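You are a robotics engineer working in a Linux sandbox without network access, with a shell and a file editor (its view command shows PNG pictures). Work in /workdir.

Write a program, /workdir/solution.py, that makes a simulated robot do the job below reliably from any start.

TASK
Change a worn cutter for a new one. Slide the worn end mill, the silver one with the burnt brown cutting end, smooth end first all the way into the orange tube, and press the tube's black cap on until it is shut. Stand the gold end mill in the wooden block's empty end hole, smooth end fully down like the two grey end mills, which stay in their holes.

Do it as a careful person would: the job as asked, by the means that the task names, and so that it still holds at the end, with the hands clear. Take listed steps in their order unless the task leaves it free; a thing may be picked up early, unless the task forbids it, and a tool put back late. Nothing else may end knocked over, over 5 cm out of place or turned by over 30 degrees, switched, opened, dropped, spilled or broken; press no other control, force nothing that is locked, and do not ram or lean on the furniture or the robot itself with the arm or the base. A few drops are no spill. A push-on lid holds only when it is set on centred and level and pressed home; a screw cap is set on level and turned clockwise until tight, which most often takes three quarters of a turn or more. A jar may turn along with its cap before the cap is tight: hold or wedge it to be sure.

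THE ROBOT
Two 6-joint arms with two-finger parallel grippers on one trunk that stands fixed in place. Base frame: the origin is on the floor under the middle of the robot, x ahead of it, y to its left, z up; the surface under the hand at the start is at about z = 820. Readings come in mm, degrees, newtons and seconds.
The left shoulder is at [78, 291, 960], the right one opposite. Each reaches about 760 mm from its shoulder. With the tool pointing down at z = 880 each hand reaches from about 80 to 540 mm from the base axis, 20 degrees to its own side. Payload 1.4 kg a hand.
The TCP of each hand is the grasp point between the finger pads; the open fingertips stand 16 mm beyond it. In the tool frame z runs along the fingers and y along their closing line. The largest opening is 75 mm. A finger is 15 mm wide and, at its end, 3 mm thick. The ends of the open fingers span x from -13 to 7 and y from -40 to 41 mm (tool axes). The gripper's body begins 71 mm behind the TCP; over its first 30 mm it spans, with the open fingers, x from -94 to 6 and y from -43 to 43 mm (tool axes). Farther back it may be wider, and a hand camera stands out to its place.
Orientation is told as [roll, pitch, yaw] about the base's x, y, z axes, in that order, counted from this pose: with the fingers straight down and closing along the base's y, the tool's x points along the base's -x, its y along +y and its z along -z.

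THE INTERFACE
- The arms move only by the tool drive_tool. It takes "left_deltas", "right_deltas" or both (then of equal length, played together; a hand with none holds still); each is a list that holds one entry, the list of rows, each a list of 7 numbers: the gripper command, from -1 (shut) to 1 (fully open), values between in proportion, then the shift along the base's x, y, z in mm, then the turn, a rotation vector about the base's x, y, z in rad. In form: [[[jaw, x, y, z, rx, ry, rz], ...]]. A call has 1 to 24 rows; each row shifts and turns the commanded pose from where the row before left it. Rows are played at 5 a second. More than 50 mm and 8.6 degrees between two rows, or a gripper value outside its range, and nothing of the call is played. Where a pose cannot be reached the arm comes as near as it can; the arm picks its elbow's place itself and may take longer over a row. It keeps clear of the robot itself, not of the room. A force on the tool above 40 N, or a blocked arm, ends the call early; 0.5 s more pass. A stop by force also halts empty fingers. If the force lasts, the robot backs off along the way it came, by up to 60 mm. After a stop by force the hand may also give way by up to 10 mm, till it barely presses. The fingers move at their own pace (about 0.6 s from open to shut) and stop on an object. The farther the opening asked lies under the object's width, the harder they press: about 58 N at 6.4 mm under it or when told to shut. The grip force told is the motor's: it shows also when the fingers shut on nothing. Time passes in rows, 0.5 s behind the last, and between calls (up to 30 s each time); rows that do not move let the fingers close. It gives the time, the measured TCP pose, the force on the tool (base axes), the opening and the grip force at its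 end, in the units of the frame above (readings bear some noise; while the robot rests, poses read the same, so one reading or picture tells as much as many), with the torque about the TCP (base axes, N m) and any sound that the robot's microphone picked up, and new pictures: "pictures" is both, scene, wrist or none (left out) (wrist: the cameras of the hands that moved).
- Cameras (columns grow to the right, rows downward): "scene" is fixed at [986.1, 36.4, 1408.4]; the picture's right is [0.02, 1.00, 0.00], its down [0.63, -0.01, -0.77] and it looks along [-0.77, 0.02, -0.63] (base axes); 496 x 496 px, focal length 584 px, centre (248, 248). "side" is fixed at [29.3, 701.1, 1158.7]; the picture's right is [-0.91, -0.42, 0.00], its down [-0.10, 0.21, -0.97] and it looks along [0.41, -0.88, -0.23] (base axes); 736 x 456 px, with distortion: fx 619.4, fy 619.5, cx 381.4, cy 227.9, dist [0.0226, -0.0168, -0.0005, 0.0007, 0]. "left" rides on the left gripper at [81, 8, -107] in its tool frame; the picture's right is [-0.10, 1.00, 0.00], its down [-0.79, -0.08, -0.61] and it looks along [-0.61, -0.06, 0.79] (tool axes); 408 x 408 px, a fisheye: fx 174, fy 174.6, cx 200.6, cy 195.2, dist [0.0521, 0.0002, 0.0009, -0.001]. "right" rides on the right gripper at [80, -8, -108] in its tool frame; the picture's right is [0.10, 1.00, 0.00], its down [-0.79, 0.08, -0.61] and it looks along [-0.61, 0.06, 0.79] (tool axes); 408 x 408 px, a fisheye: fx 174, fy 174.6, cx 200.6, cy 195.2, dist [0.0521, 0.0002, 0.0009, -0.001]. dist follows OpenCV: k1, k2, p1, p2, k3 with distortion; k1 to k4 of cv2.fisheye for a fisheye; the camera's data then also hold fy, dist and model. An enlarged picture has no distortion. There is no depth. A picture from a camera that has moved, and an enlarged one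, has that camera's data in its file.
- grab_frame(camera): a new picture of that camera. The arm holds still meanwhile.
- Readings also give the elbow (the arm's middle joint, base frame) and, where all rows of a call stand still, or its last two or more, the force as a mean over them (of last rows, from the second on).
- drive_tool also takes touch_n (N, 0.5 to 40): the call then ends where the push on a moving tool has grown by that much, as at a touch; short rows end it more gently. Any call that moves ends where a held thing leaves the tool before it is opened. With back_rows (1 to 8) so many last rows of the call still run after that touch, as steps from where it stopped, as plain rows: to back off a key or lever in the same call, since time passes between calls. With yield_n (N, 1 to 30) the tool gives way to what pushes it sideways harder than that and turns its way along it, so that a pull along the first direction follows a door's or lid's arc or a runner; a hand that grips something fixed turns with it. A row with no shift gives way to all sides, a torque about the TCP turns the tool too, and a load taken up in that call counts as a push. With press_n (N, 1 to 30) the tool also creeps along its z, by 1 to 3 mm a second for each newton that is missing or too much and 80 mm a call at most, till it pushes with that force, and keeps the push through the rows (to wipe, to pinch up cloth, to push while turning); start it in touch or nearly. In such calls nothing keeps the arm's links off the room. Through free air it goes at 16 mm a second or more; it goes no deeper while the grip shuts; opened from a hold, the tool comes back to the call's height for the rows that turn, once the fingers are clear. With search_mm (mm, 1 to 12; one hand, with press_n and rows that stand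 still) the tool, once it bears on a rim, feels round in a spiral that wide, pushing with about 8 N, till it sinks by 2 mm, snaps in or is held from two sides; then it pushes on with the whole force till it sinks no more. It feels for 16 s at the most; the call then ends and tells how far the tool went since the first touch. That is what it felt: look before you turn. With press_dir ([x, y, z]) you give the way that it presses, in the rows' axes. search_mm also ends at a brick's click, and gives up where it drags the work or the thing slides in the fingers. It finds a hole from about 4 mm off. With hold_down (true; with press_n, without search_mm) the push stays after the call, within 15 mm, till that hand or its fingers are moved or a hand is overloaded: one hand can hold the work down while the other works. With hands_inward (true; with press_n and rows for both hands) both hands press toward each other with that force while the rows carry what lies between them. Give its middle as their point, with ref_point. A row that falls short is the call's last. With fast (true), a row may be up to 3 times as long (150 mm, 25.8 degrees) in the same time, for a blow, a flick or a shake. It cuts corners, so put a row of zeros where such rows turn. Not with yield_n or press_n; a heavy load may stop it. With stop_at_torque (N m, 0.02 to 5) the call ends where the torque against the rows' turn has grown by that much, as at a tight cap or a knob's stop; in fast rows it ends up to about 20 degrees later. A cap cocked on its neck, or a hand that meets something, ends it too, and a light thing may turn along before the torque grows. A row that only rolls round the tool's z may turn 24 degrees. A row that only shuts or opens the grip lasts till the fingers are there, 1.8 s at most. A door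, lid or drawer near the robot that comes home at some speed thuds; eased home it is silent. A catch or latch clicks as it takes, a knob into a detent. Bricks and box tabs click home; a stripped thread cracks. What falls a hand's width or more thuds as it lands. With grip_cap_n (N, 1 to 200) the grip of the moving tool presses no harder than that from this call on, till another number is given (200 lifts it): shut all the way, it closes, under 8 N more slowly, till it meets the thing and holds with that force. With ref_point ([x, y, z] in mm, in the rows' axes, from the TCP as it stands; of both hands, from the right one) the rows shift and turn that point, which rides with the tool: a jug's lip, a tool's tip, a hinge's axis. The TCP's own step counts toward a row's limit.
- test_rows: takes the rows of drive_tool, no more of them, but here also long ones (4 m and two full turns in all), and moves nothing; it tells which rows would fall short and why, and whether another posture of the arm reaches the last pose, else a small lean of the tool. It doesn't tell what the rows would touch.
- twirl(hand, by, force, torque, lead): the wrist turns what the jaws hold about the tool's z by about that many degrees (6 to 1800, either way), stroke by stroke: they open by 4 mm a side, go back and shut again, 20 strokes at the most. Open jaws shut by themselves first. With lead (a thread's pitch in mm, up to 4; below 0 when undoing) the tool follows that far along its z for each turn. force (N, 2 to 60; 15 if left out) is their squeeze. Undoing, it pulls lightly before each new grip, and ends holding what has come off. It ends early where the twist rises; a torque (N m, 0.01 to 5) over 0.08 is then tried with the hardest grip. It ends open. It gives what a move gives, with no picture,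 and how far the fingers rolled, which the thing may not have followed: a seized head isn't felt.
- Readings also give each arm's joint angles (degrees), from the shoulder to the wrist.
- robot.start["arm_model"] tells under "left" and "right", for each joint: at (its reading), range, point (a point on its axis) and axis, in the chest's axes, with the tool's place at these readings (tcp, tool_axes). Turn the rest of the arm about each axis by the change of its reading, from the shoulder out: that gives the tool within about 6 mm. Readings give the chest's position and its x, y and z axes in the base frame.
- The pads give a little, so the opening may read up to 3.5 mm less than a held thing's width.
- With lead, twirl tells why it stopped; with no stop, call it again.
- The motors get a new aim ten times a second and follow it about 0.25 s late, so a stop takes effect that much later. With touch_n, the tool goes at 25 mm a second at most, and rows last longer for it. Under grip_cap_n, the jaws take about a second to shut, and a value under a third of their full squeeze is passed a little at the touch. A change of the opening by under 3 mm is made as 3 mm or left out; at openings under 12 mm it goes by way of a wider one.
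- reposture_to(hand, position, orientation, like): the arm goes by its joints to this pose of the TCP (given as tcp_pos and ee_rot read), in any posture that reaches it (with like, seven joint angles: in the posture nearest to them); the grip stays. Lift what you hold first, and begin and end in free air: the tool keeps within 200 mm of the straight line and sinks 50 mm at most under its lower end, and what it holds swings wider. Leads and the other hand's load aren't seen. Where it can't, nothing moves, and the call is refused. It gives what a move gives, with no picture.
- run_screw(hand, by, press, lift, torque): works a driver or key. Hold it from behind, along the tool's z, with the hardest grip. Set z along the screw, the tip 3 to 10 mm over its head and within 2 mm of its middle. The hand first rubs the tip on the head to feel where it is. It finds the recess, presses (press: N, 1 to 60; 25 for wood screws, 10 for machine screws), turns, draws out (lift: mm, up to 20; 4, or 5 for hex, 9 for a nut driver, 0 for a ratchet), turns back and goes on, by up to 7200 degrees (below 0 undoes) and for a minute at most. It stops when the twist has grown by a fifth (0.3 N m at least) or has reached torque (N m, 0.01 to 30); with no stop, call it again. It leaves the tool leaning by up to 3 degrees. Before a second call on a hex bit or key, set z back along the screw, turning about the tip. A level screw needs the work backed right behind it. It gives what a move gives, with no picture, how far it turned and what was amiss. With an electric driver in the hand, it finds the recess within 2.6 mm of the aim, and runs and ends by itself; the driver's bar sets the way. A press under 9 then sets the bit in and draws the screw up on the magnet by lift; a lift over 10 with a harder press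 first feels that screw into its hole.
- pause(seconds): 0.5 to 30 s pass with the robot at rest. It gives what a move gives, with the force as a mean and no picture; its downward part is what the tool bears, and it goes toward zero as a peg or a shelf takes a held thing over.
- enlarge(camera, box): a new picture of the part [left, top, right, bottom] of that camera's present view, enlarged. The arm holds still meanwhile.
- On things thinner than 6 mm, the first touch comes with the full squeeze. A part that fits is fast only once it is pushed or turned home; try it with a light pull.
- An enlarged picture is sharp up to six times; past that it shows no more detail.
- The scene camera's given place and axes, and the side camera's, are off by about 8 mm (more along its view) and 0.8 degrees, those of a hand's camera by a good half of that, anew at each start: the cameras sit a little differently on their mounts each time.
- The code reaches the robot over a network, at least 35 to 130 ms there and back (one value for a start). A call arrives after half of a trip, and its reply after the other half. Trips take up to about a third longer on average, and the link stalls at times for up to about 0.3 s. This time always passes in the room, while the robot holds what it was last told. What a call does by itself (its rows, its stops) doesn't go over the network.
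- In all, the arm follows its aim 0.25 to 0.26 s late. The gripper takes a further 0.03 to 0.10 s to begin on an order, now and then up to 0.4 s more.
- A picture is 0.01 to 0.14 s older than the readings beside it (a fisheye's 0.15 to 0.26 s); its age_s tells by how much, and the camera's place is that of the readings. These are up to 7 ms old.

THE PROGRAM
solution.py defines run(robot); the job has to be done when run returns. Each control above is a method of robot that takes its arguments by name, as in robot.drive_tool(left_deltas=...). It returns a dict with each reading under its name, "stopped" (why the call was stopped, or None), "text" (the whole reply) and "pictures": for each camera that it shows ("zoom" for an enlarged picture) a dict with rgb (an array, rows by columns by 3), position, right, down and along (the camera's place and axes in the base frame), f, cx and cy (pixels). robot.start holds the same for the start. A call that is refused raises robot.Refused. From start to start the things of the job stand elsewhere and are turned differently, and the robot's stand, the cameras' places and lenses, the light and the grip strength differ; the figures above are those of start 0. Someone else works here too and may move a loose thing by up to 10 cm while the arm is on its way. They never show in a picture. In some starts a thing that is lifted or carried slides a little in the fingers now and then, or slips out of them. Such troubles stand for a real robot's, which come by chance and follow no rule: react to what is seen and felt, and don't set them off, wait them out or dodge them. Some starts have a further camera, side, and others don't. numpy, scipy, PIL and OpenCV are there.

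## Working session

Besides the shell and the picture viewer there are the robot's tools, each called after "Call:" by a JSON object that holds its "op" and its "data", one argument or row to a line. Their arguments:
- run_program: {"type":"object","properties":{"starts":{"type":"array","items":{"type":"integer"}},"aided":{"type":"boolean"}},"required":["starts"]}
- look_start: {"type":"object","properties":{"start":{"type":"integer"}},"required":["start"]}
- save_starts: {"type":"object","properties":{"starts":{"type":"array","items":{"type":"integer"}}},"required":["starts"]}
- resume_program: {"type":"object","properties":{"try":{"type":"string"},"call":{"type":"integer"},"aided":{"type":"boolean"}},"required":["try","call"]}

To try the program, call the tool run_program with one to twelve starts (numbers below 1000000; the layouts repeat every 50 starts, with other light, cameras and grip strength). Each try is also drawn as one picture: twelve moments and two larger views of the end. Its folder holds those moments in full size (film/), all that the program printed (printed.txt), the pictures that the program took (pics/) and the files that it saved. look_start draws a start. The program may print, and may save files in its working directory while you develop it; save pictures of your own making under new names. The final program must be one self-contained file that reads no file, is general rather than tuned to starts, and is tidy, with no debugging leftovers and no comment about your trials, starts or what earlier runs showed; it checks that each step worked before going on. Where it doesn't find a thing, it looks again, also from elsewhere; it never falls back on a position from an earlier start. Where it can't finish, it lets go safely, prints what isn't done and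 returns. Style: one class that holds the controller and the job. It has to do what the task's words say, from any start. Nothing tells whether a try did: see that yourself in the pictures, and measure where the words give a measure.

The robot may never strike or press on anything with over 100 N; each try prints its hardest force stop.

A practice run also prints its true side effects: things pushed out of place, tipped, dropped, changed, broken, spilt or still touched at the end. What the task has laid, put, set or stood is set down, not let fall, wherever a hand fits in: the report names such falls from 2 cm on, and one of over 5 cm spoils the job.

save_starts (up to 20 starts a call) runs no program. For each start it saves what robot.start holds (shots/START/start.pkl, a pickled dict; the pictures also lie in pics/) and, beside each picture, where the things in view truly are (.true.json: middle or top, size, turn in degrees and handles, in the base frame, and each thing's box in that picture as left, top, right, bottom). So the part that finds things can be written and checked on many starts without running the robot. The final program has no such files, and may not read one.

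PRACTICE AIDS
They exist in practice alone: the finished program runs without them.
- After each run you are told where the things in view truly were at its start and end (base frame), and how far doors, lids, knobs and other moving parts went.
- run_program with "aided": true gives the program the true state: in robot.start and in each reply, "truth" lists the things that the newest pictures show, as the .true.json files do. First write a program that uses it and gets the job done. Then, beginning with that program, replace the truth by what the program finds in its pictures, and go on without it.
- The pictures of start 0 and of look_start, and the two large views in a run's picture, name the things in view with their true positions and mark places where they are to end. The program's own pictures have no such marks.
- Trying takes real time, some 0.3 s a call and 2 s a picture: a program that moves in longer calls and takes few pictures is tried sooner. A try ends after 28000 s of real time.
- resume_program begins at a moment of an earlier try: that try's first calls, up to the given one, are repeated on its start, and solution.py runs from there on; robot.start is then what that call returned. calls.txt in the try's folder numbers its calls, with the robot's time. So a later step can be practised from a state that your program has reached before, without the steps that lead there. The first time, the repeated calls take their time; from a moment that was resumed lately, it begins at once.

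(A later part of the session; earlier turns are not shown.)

View /workdir/m0.png

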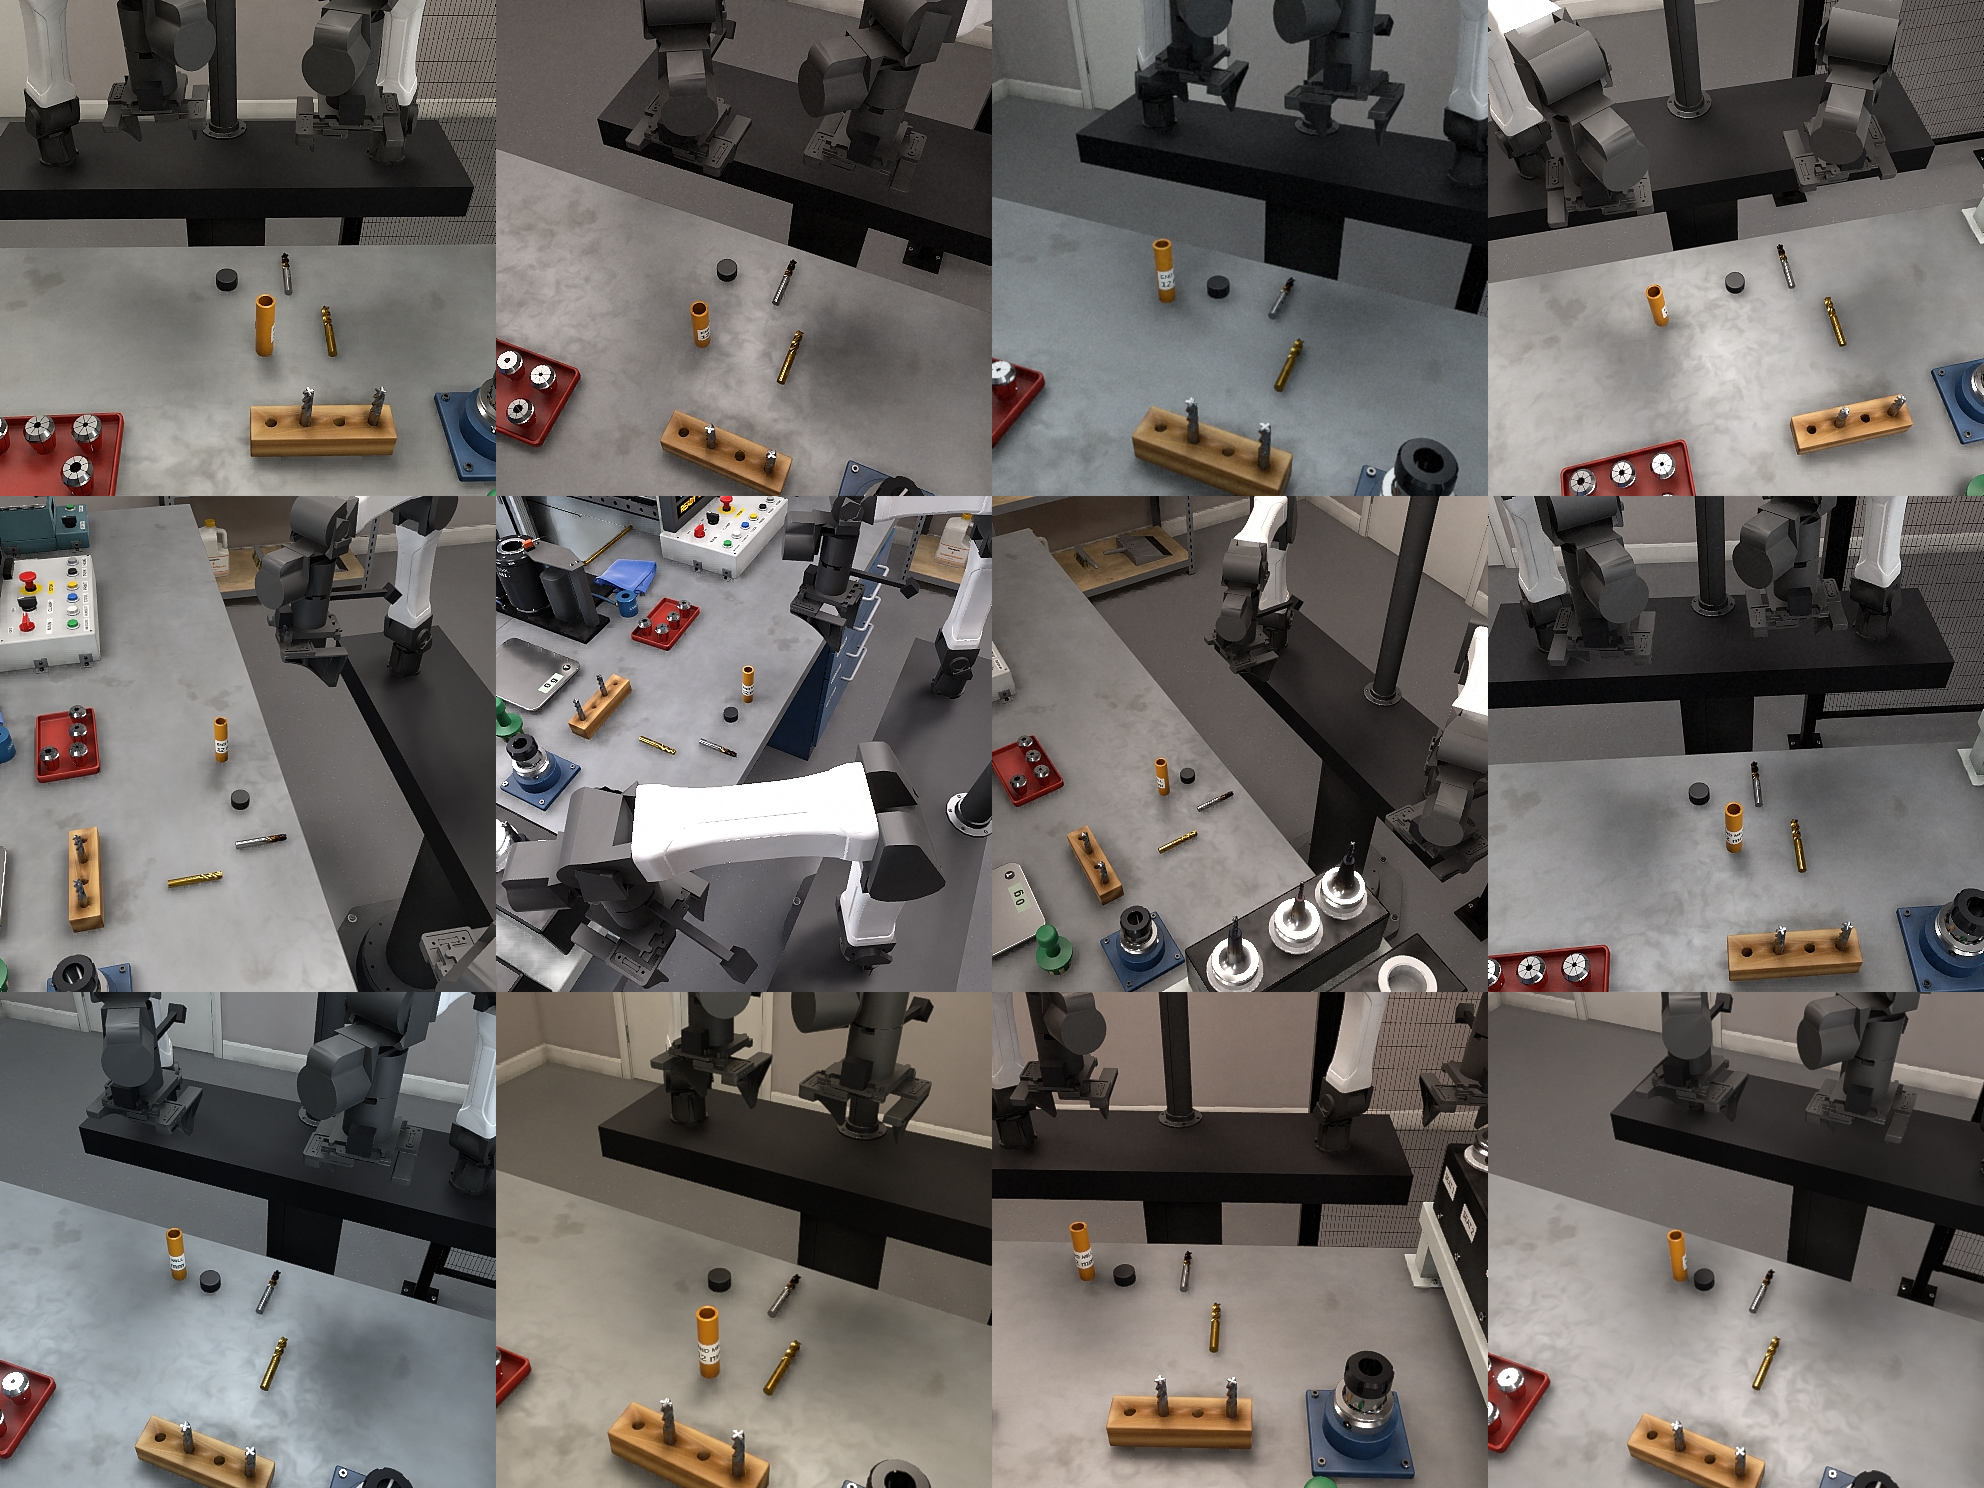

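View /workdir/m1.png

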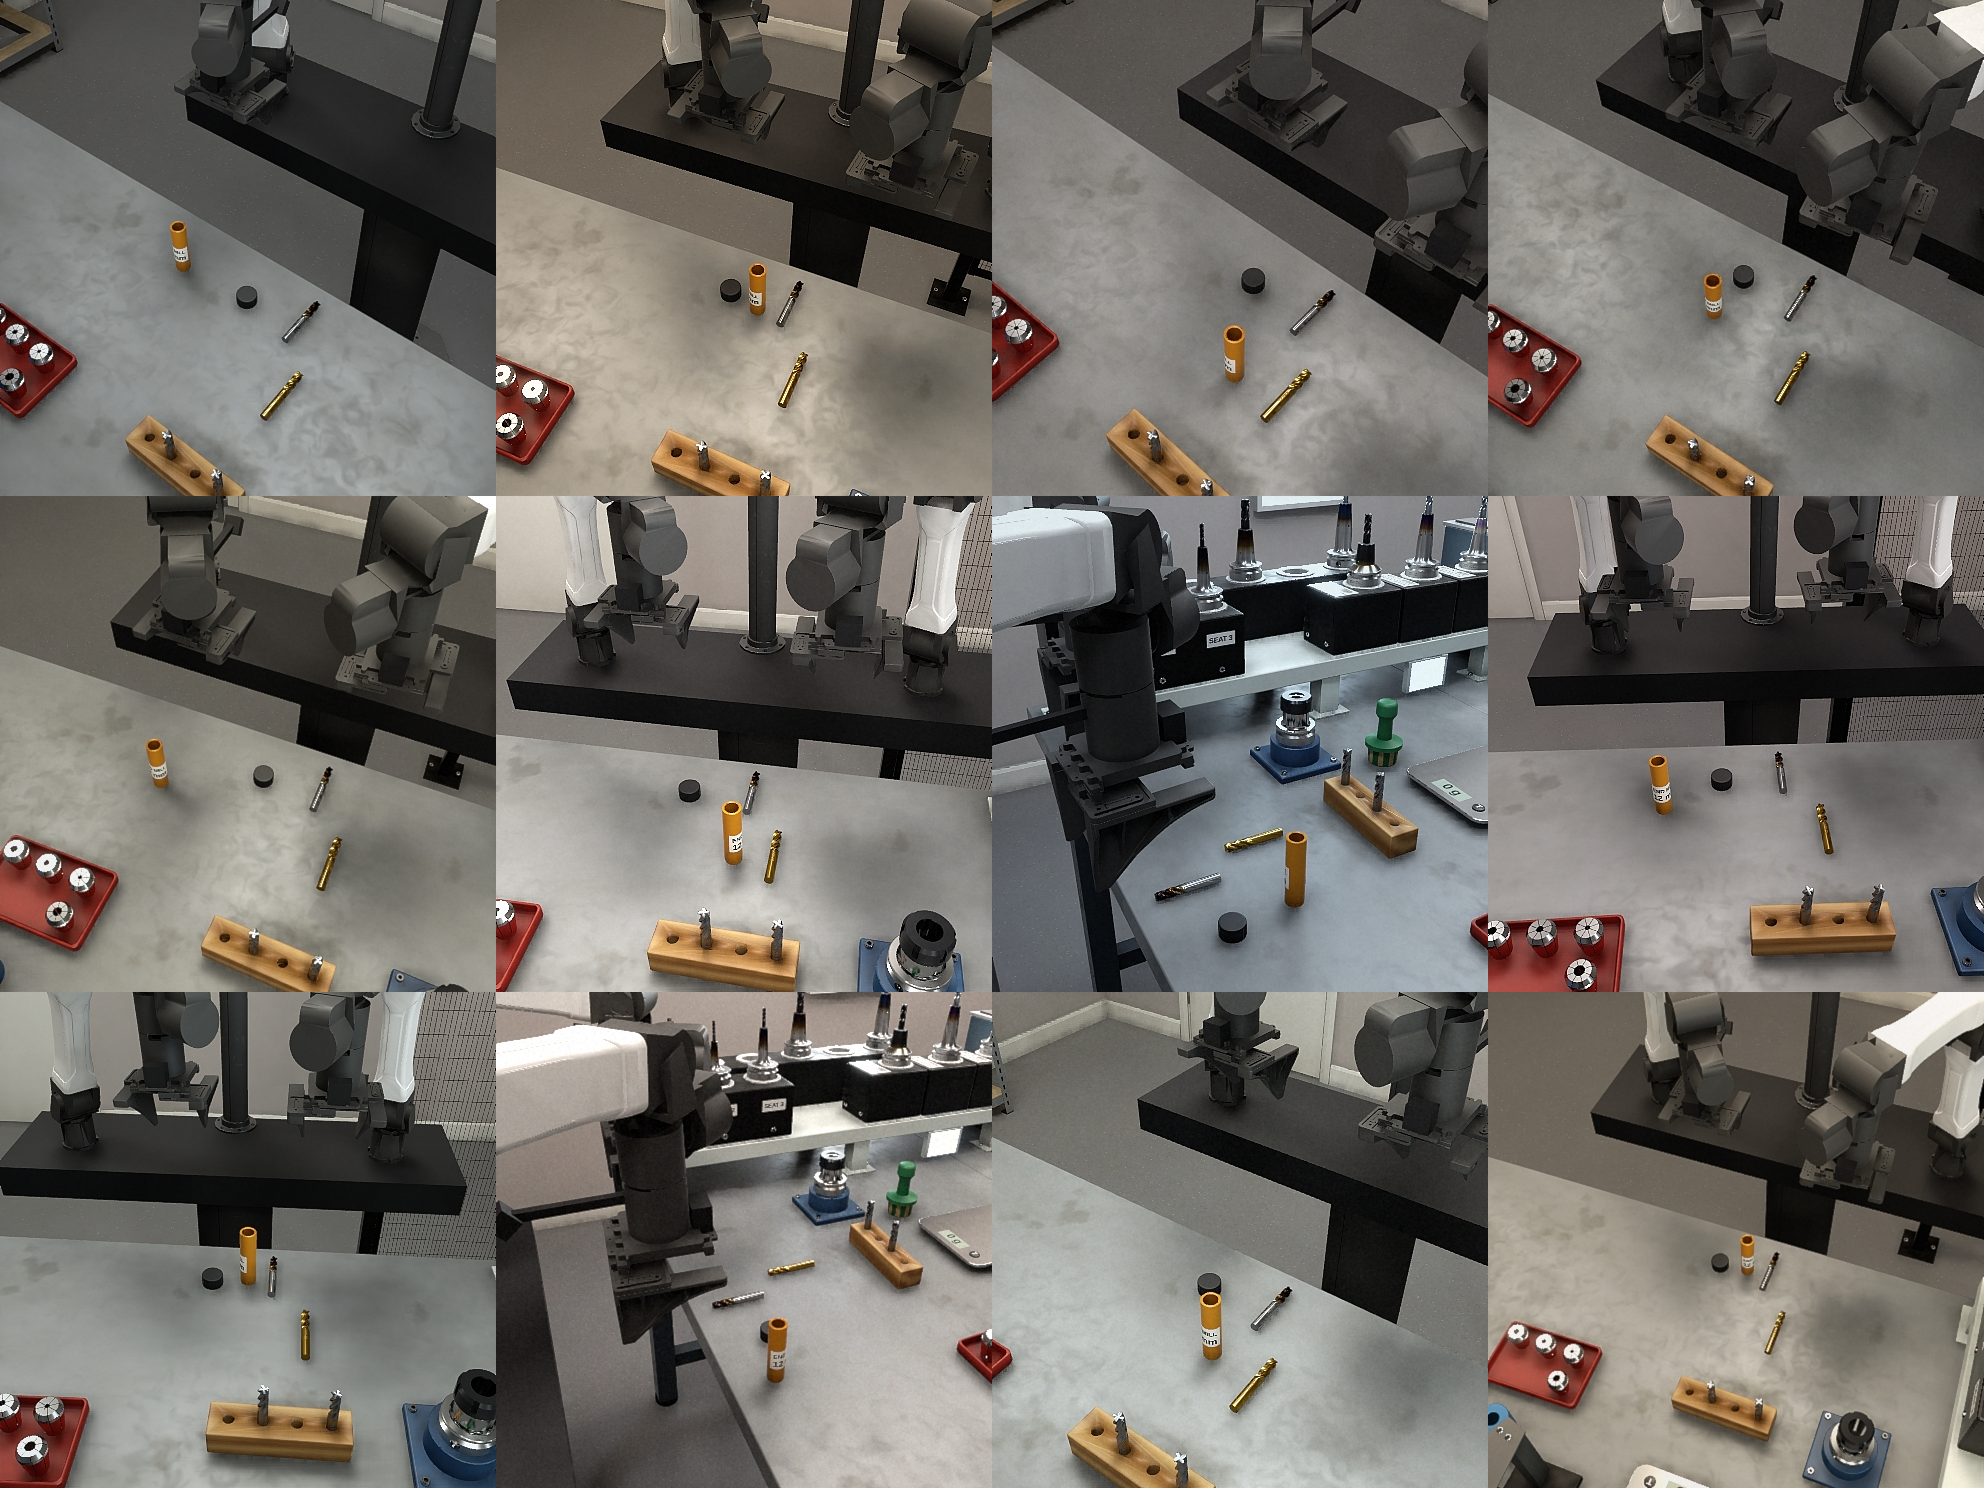

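```bash
cd /workdir; cat > solution.py <<'E'
import numpy as np, cv2
def proj(p,X):
    d=np.array(X)-p['position']; return p['cx']+p['f']*d@p['right']/(d@p['along']), p['cy']+p['f']*d@p['down']/(d@p['along'])
def run(robot):
    s=robot.start
    for cam in ('scene','side'):
        p=s['pictures'][cam]
        for n,X in (('tube',[487,61,880]),('worn',[344,100,826]),('gold',[459,150,826]),('cap',[360,10,829]),('hole',[620,80,866]),('fing',[310,160,1050])):
            u,v=proj(p,X); h=42 if n!='fing' else 90
            try:
                r=robot.enlarge(camera=cam,box=[int(u-h),int(v-h),int(u+h),int(v+h)])
                z=r['pictures']['zoom']; print(cam,n,{k:(x if k!='rgb' else x.shape) for k,x in z.items()})
            except robot.Refused as e: print('ref',e)
    print(r['text']); print(r.keys())
    r=robot.enlarge(camera='left',box=[100,100,300,300]); z=r['pictures']['zoom']; print({k:(x if k!='rgb' else x.shape) for k,x in z.items()})
    r=robot.enlarge(camera='left',box=[140,110,240,300]); z=r['pictures']['zoom']; print({k:(x if k!='rgb' else x.shape) for k,x in z.items()})
    for d in ([0,0,0],[0,0,0],[10,0,0],[0,0,0],[1,0,0],[1,0,0],[1,0,0],[1,0,0],[-1,0,0],[-1,0,0],[-1,0,0],[-1,0,0],[-1,0,0],[-1,0,0],[0,0,-30],[0,0,0],[0,0,-1],[0,0,-1],[0,0,-1],[0,0,1],[0,0,1],[0,0,1],[0,0,1],[0,0,1],[0,0,1],[0,1,0],[0,1,0],[0,1,0],[0,1,0],[0,1,0]):
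        r=robot.drive_tool(left_deltas=[[[1,*d,0,0,0]]])
        print(d,r['time_s'],r['left_tcp_pos'],r['left_ee_rot'],r['left_wrist_force'],r['left_joint angles'])
    print(r['text'])
    r=robot.drive_tool(left_deltas=[[[-1,0,0,0,0,0,0]]*3],pictures='wrist'); print(r['text'])
    r=robot.enlarge(camera='left',box=[100,100,300,300])
    u,v=proj(s['pictures']['side'],[310,160,1020])
    r=robot.enlarge(camera='side',box=[int(u-80),int(v-80),int(u+80),int(v+80)])
    print(robot.test_rows(left_deltas=[[[1,300,0,0,0,0,0]]]))
E
```

```text
(no output)
```

Call:
{"op": "run_program", "data": {
  "starts": [0],
  "aided": true
}}

```text
start 0: the program ran to its end; ended at 25 s after 48 calls; force stops 0; side effects: none; picture: runs/003_start0/film.png
truly, at the start (base frame, mm): worn 12 mm end mill middle [344.0, 100.0, 826.0], turned -90.0 degrees; tube top [487.0, 61.0, 824.0], turned -115.0 degrees; end mill tube middle [487.0, 61.0, 866.0], turned -115.0 degrees; 12 mm end mill middle [459.0, 150.0, 826.0], turned -90.0 degrees; fourth block hole top [620.0, 63.0, 828.0], turned -90.0 degrees; tube cap middle [360.0, 10.0, 829.0], turned -90.0 degrees; tool holder middle [362.0, 503.0, 1087.0], turned -90.0 degrees; 12 mm end mill middle [620.0, 177.0, 869.0], turned -90.0 degrees; 12 mm end mill middle [620.0, 101.0, 869.0], turned -50.0 degrees; collet nut middle [620.0, 320.0, 927.0], turned -90.0 degrees; tool holder middle [449.0, 511.0, 1082.0], turned -90.0 degrees; end mill block middle [620.0, 120.0, 838.0], turned -90.0 degrees; collet chuck middle [620.0, 320.0, 882.0], turned -90.0 degrees; collet middle [626.0, -140.0, 844.0], turned -90.0 degrees; collet middle [626.0, -192.0, 844.0], turned -90.0 degrees; tool holder middle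 [554.0, 517.0, 1090.0], turned -90.0 degrees
truly, at the end (base frame, mm): worn 12 mm end mill middle [344.0, 100.0, 826.0], turned -90.0 degrees; tube top [487.0, 61.0, 824.0], turned -115.0 degrees; end mill tube middle [487.0, 61.0, 866.0], turned -115.0 degrees; 12 mm end mill middle [459.0, 150.0, 826.0], turned -90.0 degrees; fourth block hole top [620.0, 63.0, 828.0], turned -90.0 degrees; tube cap middle [360.0, 10.0, 829.0], turned -90.0 degrees; 12 mm end mill middle [620.0, 177.0, 869.0], turned -90.0 degrees; tool holder middle [362.0, 503.0, 1087.0], turned -90.0 degrees; 12 mm end mill middle [620.0, 101.0, 869.0], turned -50.0 degrees; collet nut middle [620.0, 320.0, 927.0], turned -90.0 degrees; end mill block middle [620.0, 120.0, 838.0], turned -90.0 degrees; collet chuck middle [620.0, 320.0, 882.0], turned -90.0 degrees; tool holder middle [449.0, 511.0, 1082.0], turned -90.0 degrees; collet middle [626.0, -140.0, 844.0], turned -90.0 degrees; collet middle [626.0, -192.0, 844.0], turned -90.0 degrees; tool holder middle [554.0, 517.0, 1090.0], turned -90.0 degrees
nt 4 at its end (1 is at the shoulder); short by 198.0 mm and 0.0 degrees; no clear posture reaches the last pose from here)', 'left hand would fall short': 'row 1 (row 1: joint 4 at its end (1 is at the shoulder); short by 198.0 mm and 0.0 degrees; no clear posture reaches the last pose from here)', 'truth': [{'name': 'worn 12 mm end mill', 'centre': [344.0, 100.0, 826.0], 'size': [12.0, 12.0, 83.0], 'yaw': -90.0, 'tilt': 90, 'foot_top_z': [818.0, 833.0]}, {'name': 'tube', 'top': [487.0, 61.0, 824.0], 'size': [14.0, 14.0], 'yaw': -115.0}, {'name': 'end mill tube', 'centre': [487.0, 61.0, 866.0], 'size': [24.0, 24.0, 92.0], 'yaw': -115.0, 'tilt': 0, 'foot_top_z': [820.0, 912.0]}, {'name':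 '12 mm end mill', 'centre': [459.0, 150.0, 826.0], 'size': [12.0, 12.0, 83.0], 'yaw': -90.0, 'tilt': 90, 'foot_top_z': [820.0, 832.0]}, {'name': 'fourth block hole', 'top': [620.0, 63.0, 828.0], 'size': [14.0, 14.0], 'yaw': -90.0}, {'name': 'tube cap', 'centre': [360.0, 10.0, 829.0], 'size': [32.0, 32.0, 18.0], 'yaw': -90.0, 'tilt': 0, 'foot_top_z': [820.0, 838.0]}, {'name': '12 mm end mill', 'centre': [620.0, 177.0, 869.0], 'size': [12.0, 12.0, 83.0], 'yaw': -90.0, 'tilt': 0, 'foot_top_z': [828.0, 911.0]}, {'name': 'tool holder', 'centre': [362.0, 503.0, 1087.0], 'size': [63.0, 63.0, 159.0], 'yaw': -90.0, 'tilt': 0, 'foot_top_z': [1008.0, 1167.0]}, {'name': '12 mm end mill', 'centre': [620.0, 101.0, 869.0], 'size': [12.0, 12.0, 83.0], 'yaw': -50.0, 'tilt': 0, 'foot_top_z': [828.0, 911.0]}, {'name': 'collet nut', 'centre': [620.0, 320.0, 927.0], 'size': [50.0, 50.0, 22.0], 'yaw': -90.0, 'tilt': 0, 'foot_top_z': [916.0, 938.0]}, {'name': 'end mill block', 'centre': [620.0, 120.0, 838.0], 'size': [160.0, 44.0, 36.0], 'yaw': -90.0, 'tilt': 0, 'foot_top_z': [820.0, 856.0]}, {'name': 'collet chuck', 'centre': [620.0, 320.0, 882.0], 'size': [63.0, 63.0, 98.0], 'yaw': -90.0, 'tilt': 0, 'foot_top_z': [833.0, 931.0]}, {'name': 'collet', 'centre': [626.0, -140.0, 844.0], 'size': [33.0, 31.0, 40.0], 'yaw': -90.0, 'tilt': 0, 'foot_top_z': [824.0, 864.0]}, {'name': 'collet', 'centre': [626.0, -192.0, 844.0], 'size': [33.0, 31.0, 40.0], 'yaw': -90.0, 'tilt': 0, 'foot_top_z': [824.0, 864.0]}, {'name': 'tool holder', 'centre': [554.0, 517.0, 1090.0], 'size': [63.0, 63.0, 164.0], 'yaw': -90.0, 'tilt': 0, 'foot_top_z': [1008.0, 1172.0]}, {'name': 'collet', 'centre': [626.0, -244.0, 844.0], 'size': [33.0, 31.0, 40.0], 'yaw': -90.0, 'tilt': 0, 'foot_top_z': [824.0, 864.0]}], 'pictures': {}}
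```

```bash
cd /workdir; ls runs/003_start0 runs/003_start0/pics; cut -c1-600 runs/003_start0/printed.txt | head -120; cat runs/003_start0/calls.txt | head -20
```

```text
runs/003_start0:
calls.txt
film
film.png
pics
printed.txt
solution.py

runs/003_start0/pics:
000_left.json
000_left.png
000_right.json
000_right.png
000_scene.json
000_scene.png
000_side.json
000_side.png
001_zoom.json
001_zoom.png
002_zoom.json
002_zoom.png
003_zoom.json
003_zoom.png
004_zoom.json
004_zoom.png
005_zoom.json
005_zoom.png
006_zoom.json
006_zoom.png
007_zoom.json
007_zoom.png
008_zoom.json
008_zoom.png
009_zoom.json
009_zoom.png
010_zoom.json
010_zoom.png
011_zoom.json
011_zoom.png
012_zoom.json
012_zoom.png
013_zoom.json
013_zoom.png
014_zoom.json
014_zoom.png
049_left.json
049_left.png
050_zoom.json
050_zoom.png
051_zoom.json
051_zoom.png
scene tube {'position': array([ 986.1,   36.4, 1408.4]), 'right': array([0.0207, 0.9998, 0.    ]), 'down': array([ 0.6319, -0.0131, -0.7749]), 'along': array([-0.7747,  0.0161, -0.6321]), 'f': 3446.2, 'cx': 183.0, 'cy': -194.9, 'age_s': 0.051, 'rgb': (496, 496, 3)}
scene worn {'position': array([ 986.1,   36.4, 1408.4]), 'right': array([0.0207, 0.9998, 0.    ]), 'down': array([ 0.6319, -0.0131, -0.7749]), 'along': array([-0.7747,  0.0161, -0.6321]), 'f': 3446.2, 'cx': 53.1, 'cy': 70.9, 'age_s': 0.044, 'rgb': (496, 496, 3)}
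scene gold {'position': array([ 986.1,   36.4, 1408.4]), 'right': array([0.0207, 0.9998, 0.    ]), 'down': array([ 0.6319, -0.0131, -0.7749]), 'along': array([-0.7747,  0.0161, -0.6321]), 'f': 3446.2, 'cx': -200.8, 'cy': -265.7, 'age_s': 0.094, 'rgb': (496, 496, 3)}
scene cap {'position': array([ 986.1,   36.4, 1408.4]), 'right': array([0.0207, 0.9998, 0.    ]), 'down': array([ 0.6319, -0.0131, -0.7749]), 'along': array([-0.7747,  0.0161, -0.6321]), 'f': 3446.2, 'cx': 407.4, 'cy': 35.4, 'age_s': 0.078, 'rgb': (496, 496, 3)}
scene hole {'position': array([ 986.1,   36.4, 1408.4]), 'right': array([0.0207, 0.9998, 0.    ]), 'down': array([ 0.6319, -0.0131, -0.7749]), 'along': array([-0.7747,  0.0161, -0.6321]), 'f': 3446.2, 'cx': 53.1, 'cy': -785.3, 'age_s': 0.072, 'rgb': (496, 496, 3)}
scene fing {'position': array([ 986.1,   36.4, 1408.4]), 'right': array([0.0207, 0.9998, 0.    ]), 'down': array([ 0.6319, -0.0131, -0.7749]), 'along': array([-0.7747,  0.0161, -0.6321]), 'f': 1608.2, 'cx': 13.8, 'cy': 573.2, 'age_s': 0.065, 'rgb': (496, 496, 3)}
side tube {'position': array([  29.3,  701.1, 1158.7]), 'right': array([-0.9086, -0.4176,  0.    ]), 'down': array([-0.0961,  0.2092, -0.9731]), 'along': array([ 0.4064, -0.8842, -0.2302]), 'f': 3352.2, 'cx': 981.3, 'cy': -152.0, 'age_s': 0.085, 'rgb': (454, 736, 3)}
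side worn {'position': array([  29.3,  701.1, 1158.7]), 'right': array([-0.9086, -0.4176,  0.    ]), 'down': array([-0.0961,  0.2092, -0.9731]), 'along': array([ 0.4064, -0.8842, -0.2302]), 'f': 3358.9, 'cx': 527.5, 'cy': -537.3, 'age_s': 0.078, 'rgb': (454, 736, 3)}
side gold {'position': array([  29.3,  701.1, 1158.7]), 'right': array([-0.9086, -0.4176,  0.    ]), 'down': array([-0.0961,  0.2092, -0.9731]), 'along': array([ 0.4064, -0.8842, -0.2302]), 'f': 3358.9, 'cx': 1101.2, 'cy': -531.5, 'age_s': 0.072, 'rgb': (454, 736, 3)}
side cap {'position': array([  29.3,  701.1, 1158.7]), 'right': array([-0.9086, -0.4176,  0.    ]), 'down': array([-0.0961,  0.2092, -0.9731]), 'along': array([ 0.4064, -0.8842, -0.2302]), 'f': 3355.5, 'cx': 418.9, 'cy': -357.9, 'age_s': 0.066, 'rgb': (454, 736, 3)}
side hole {'position': array([  29.3,  701.1, 1158.7]), 'right': array([-0.9086, -0.4176,  0.    ]), 'down': array([-0.0961,  0.2092, -0.9731]), 'along': array([ 0.4064, -0.8842, -0.2302]), 'f': 3355.5, 'cx': 1456.9, 'cy': -152.2, 'age_s': 0.059, 'rgb': (454, 736, 3)}
side fing {'position': array([  29.3,  701.1, 1158.7]), 'right': array([-0.9086, -0.4176,  0.    ]), 'down': array([-0.0961,  0.2092, -0.9731]), 'along': array([ 0.4064, -0.8842, -0.2302]), 'f': 1565.3, 'cx': 442.1, 'cy': 315.2, 'age_s': 0.053, 'rgb': (454, 736, 3)}
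2.53 times; it has an f, cx and cy of its own
dict_keys(['stopped', 'text', '2.53 times; it has an f, cx and cy of its own', 'truth', 'pictures'])
{'position': array([ 212. ,  168.3, 1129.1]), 'right': array([ 9.850e-02,  9.952e-01, -7.000e-04]), 'down': array([ 0.777 , -0.0765,  0.6248]), 'along': array([ 0.6217, -0.062 , -0.7808]), 'f': 284.2, 'cx': 205.3, 'cy': 191.8, 'age_s': 0.235, 'rgb': (408, 408, 3)}
{'position': array([ 212. ,  168.3, 1129.1]), 'right': array([ 9.850e-02,  9.952e-01, -7.000e-04]), 'down': array([ 0.777 , -0.0765,  0.6248]), 'along': array([ 0.6217, -0.062 , -0.7808]), 'f': 329.1, 'cx': 228.1, 'cy': 178.7, 'age_s': 0.252, 'rgb': (408, 408, 3)}
[0, 0, 0] 1.6 [295.0, 159.6, 1024.0] [-0.2, -0.9, -0.1] [-0.5, -0.3, -0.3] [26.9, 8.8, 0.0, 84.9, 85.4, 90.3, 26.8]
[0, 0, 0] 2.3 [295.0, 159.6, 1024.0] [-0.2, -0.9, -0.1] [-0.7, -0.3, -0.2] [26.9, 8.8, 0.0, 84.9, 85.4, 90.3, 26.8]
[10, 0, 0] 3.1 [303.7, 160.0, 1024.5] [-0.3, -1.2, -0.1] [-7.2, 1.5, -5.6] [26.1, 10.3, 0.0, 83.1, 85.5, 90.3, 26.0]
[0, 0, 0] 3.8 [303.7, 159.7, 1024.5] [-0.3, -1.3, -0.1] [-3.9, 1.4, -3.6] [26.2, 10.2, 0.0, 83.1, 85.5, 90.3, 26.1]
[1, 0, 0] 4.6 [304.9, 159.9, 1024.4] [-0.3, -1.3, -0.1] [-2.9, 0.7, -2.2] [26.0, 10.4, 0.0, 82.8, 85.5, 90.3, 26.0]
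[1, 0, 0] 5.3 [306.8, 159.3, 1024.4] [-0.3, -1.3, -0.1] [-4.2, 1.3, -2.8] [26.0, 10.8, 0.0, 82.4, 85.4, 90.3, 26.0]
[1, 0, 0] 6.1 [307.2, 159.3, 1024.3] [-0.3, -1.3, -0.1] [-5.1, 1.7, -3.3] [26.0, 10.9, 0.0, 82.4, 85.4, 90.3, 25.9]
[1, 0, 0] 6.8 [308.9, 159.1, 1023.8] [-0.3, -1.4, 0.0] [-3.6, 1.1, -2.6] [25.9, 11.2, 0.0, 82.0, 85.4, 90.3, 25.8]
[-1, 0, 0] 7.6 [308.8, 158.9, 1023.9] [-0.4, -1.4, 0.0] [-1.6, 0.5, -1.3] [25.9, 11.2, 0.0, 82.0, 85.4, 90.3, 25.8]
[-1, 0, 0] 8.3 [308.7, 158.7, 1024.0] [-0.4, -1.4, -0.1] [0.4, 0.2, -0.1] [25.9, 11.1, 0.0, 82.0, 85.4, 90.3, 25.9]
[-1, 0, 0] 9.1 [308.7, 158.4, 1024.5] [-0.4, -1.5, -0.1] [1.8, 0.1, 0.9] [26.0, 11.1, 0.0, 81.9, 85.4, 90.3, 25.9]
[-1, 0, 0] 9.8 [308.0, 158.2, 1024.1] [-0.3, -1.3, -0.2] [2.6, -1.4, 2.1] [26.1, 11.1, 0.0, 82.1, 85.5, 90.3, 25.9]
[-1, 0, 0] 10.6 [307.0, 159.0, 1022.5] [-0.2, -1.0, -0.1] [2.7, -2.2, 2.0] [26.0, 11.1, 0.0, 82.5, 85.5, 90.3, 25.9]
[-1, 0, 0] 11.3 [304.7, 159.1, 1021.9] [0.0, -0.7, -0.3] [-0.4, 0.7, -1.0] [26.2, 10.9, 0.0, 82.9, 85.5, 90.3, 25.9]
[0, 0, -30] 12.1 [304.0, 160.0, 993.0] [0.1, -0.5, -0.2] [5.0, -1.4, 2.0] [26.1, 10.3, 0.0, 90.3, 79.0, 90.3, 25.9]
[0, 0, 0] 12.8 [303.9, 160.1, 992.9] [0.1, -0.4, -0.2] [2.9, -1.4, 1.5] [26.1, 10.3, 0.0, 90.3, 79.1, 90.3, 25.9]
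[0, 0, -1] 13.6 [304.4, 160.3, 992.1] [0.1, -0.4, -0.1] [2.6, -1.6, 2.8] [26.0, 10.3, 0.0, 90.5, 78.8, 90.3, 25.9]
[0, 0, -1] 14.3 [304.0, 159.9, 991.8] [0.1, -0.4, -0.2] [3.6, -2.2, 1.5] [26.1, 10.2, 0.0, 90.7, 78.8, 90.3, 25.9]
[0, 0, -1] 15.1 [304.0, 160.2, 990.5] [0.1, -0.5, -0.2] [1.8, 0.0, 1.2] [26.1, 10.2, 0.0, 91.1, 78.4, 90.3, 25.9]
[0, 0, 1] 15.8 [303.6, 160.1, 990.9] [0.1, -0.5, -0.2] [3.5, -1.0, 1.2] [26.1, 10.1, 0.0, 91.1, 78.4, 90.3, 25.9]
[0, 0, 1] 16.6 [303.5, 160.1, 990.8] [0.1, -0.5, -0.2] [2.3, -0.1, 0.2] [26.1, 10.1, 0.0, 91.1, 78.5, 90.3, 26.0]
[0, 0, 1] 17.4 [303.5, 160.1, 990.8] [0.1, -0.5, -0.2] [1.8, -1.2, 0.3] [26.1, 10.1, 0.0, 91.1, 78.5, 90.3, 26.0]
[0, 0, 1] 18.1 [303.1, 160.5, 990.9] [0.2, -0.4, -0.2] [0.3, 0.6, -1.9] [26.1, 10.1, 0.0, 91.1, 78.6, 90.3, 25.9]
[0, 0, 1] 18.9 [302.5, 160.2, 991.6] [0.2, -0.3, -0.2] [-0.3, 0.7, -1.9] [26.2, 10.1, 0.0, 90.9, 78.8, 90.3, 26.0]
[0, 0, 1] 19.6 [303.4, 159.9, 993.7] [0.1, -0.5, -0.2] [-1.4, -0.3, -3.4] [26.2, 10.1, 0.0, 90.4, 79.1, 90.3, 25.9]
[0, 1, 0] 20.4 [303.6, 160.1, 993.8] [0.1, -0.5, -0.2] [-0.1, 0.6, -1.1] [26.1, 10.1, 0.0, 90.4, 79.1, 90.3, 25.9]
[0, 1, 0] 21.1 [303.9, 160.6, 993.9] [0.1, -0.5, -0.1] [0.7, -0.8, -0.8] [26.0, 10.1, 0.0, 90.4, 79.1, 90.3, 25.9]
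[0, 1, 0] 21.9 [304.1, 161.3, 994.0] [0.1, -0.6, -0.1] [4.1, -1.7, 0.7] [25.9, 10.0, 0.0, 90.4, 79.1, 90.3, 25.8]
[0, 1, 0] 22.6 [304.2, 161.7, 994.4] [0.0, -0.6, -0.1] [2.6, -1.3, 0.7] [25.8, 9.9, 0.0, 90.4, 79.1, 90.3, 25.7]
[0, 1, 0] 23.4 [304.8, 163.2, 994.9] [0.0, -0.7, 0.0] [2.7, -2.5, 0.4] [25.5, 9.9, 0.0, 90.4, 79.1, 90.3, 25.5]
time_s: 23.4
left_tcp_pos: [304.8, 163.2, 994.9]
left_ee_rot: [0.0, -0.7, 0.0]
left_wrist_force: [2.7, -2.5, 0.4]
left_wrist_torque: [-0.01, -0.01, 0.03]
left_grip_width: 75.0
left_finger_force: 0.0
left_joint angles: [25.5, 9.9, 0.0, 90.4, 79.1, 90.3, 25.5]
left_elbow: [118.9, 272.0, 1219.9]
right_tcp_pos: [264.7, -70.9, 1023.3]
right_ee_rot: [-0.4, -0.5, 0.2]
right_wrist_force: [0.7, -0.3, 0.3]
right_wrist_torque: [-0.02, -0.03, -0.01]
right_grip_width: 75.0
right_finger_force: 0.1
right_joint angles: [43.0, 15.4, 0.0, 77.0, 87.4, 90.6, 42.7]
right_elbow: [126.1, -238.0, 1214.0]
left joints allow a turn about the tool's z of: [150.0, -90.0]
chest position: [-0.1, 0.1, 960.0]
chest axes: [[1.0, 0.0, 0.0], [0.0, 1.0, 0.0], [0.0, 0.0, 1.0]]
time_s: 25.1
left_tcp_pos: [303.9, 164.1, 995.3]
left_ee_rot: [0.0, -0.5, -0.1]
left_wrist_force: [1.9, -2.1, 0.8]
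left_mean force: [2.02, -1.58, 0.36]
left_wrist_torque: [-0.01, 0.01, 0.04]
left_grip_width: 0.0
left_finger_force: 40.1
left_joint angles: [25.4, 9.8, 0.0, 90.4, 79.4, 90.2, 25.3]
left_elbow: [118.9, 272.0, 1219.9]
right_tcp_pos: [264.7, -70.9, 1023.3]
right_ee_rot: [-0.4, -0.5, 0.2]
right_wrist_force: [0.5, 0.6, -0.8]
right_mean force: [0.08, -0.14, -0.12]
right_wrist_torque: [0.01, 0.02, -0.02]
right_grip_width: 75.0
right_finger_force: 0.0
right_joint angles: [43.0, 15.4, 0.0, 77.0, 87.4, 90.6, 42.7]
right_elbow: [126.1, -238.0, 1214.0]
left joints allow a turn about the tool's z of: [150.0, -90.0]
chest position: [-0.1, 0.1, 960.0]
chest axes: [[1.0, 0.0, 0.0], [0.0, 1.0, 0.0], [0.0, 0.0, 1.0]]
{'stopped': None, 'text': 'left hand would fall short: row 1 (row 1: joint 4 at its end (1 is at the shoulder); short by 198.0 mm and 0.0 degrees; no clear posture reaches the last pose from here)', 'left hand would fall short': 'row 1 (row 1: joint 4 at its end (1 is at the shoulder); short by 198.0 mm and 0.0 degrees; no clear posture reaches the last pose from here)', 'truth': [{'name': 'worn 12 mm end mill', 'centre': [344.0, 100.0, 826.0], 'size': [12.0, 12.0, 83.0], 'yaw': -90.0, 'tilt': 90, 'foot_top_z': [818.0, 833.0]}, {'name': 'tube', 'top': [487.0, 61.0, 824.0], 'size': [14.0, 14.0]
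1 0.1 s enlarge
2 0.1 s enlarge
3 0.2 s enlarge
4 0.2 s enlarge
5 0.3 s enlarge
6 0.3 s enlarge
7 0.4 s enlarge
8 0.5 s enlarge
9 0.5 s enlarge
10 0.6 s enlarge
11 0.6 s enlarge
12 0.7 s enlarge
13 0.8 s enlarge
14 0.8 s enlarge
15 1.6 s drive_tool
16 2.3 s drive_tool
17 3.1 s drive_tool
18 3.8 s drive_tool
19 4.6 s drive_tool
20 5.3 s drive_tool
```

```bash
cd /workdir; cat > mont.py <<'E'
import sys
from PIL import Image, ImageDraw
def mont(files,out,cols=3,size=None):
    ims=[Image.open(f).convert('RGB') for f in files]
    if size: ims=[i.resize((size,int(i.height*size/i.width)),Image.LANCZOS) for i in ims]
    w=max(i.width for i in ims); h=max(i.height for i in ims)
    W=Image.new('RGB',(w*cols,h*((len(ims)+cols-1)//cols)))
    for k,i in enumerate(ims):
        W.paste(i,(w*(k%cols),h*(k//cols))); ImageDraw.Draw(W).text((w*(k%cols)+3,h*(k//cols)+3),'/'.join(files[k].split('/')[-3:]).replace('/pics','')[-40:],fill=(255,255,0))
    W.save(out)
if __name__=='__main__':
    mont(sys.argv[4:],sys.argv[1],int(sys.argv[2]),int(sys.argv[3]) or None)
E
P=runs/003_start0/pics; python3 mont.py a.png 3 0 $P/00[1-6]_zoom.png; python3 mont.py b.png 2 0 $P/00[789]_zoom.png $P/01[012]_zoom.png $P/051_zoom.png; python3 mont.py c.png 3 600 $P/000_left.png $P/013_zoom.png $P/014_zoom.png $P/049_left.png $P/050_zoom.png
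```

```text
(no output)
```

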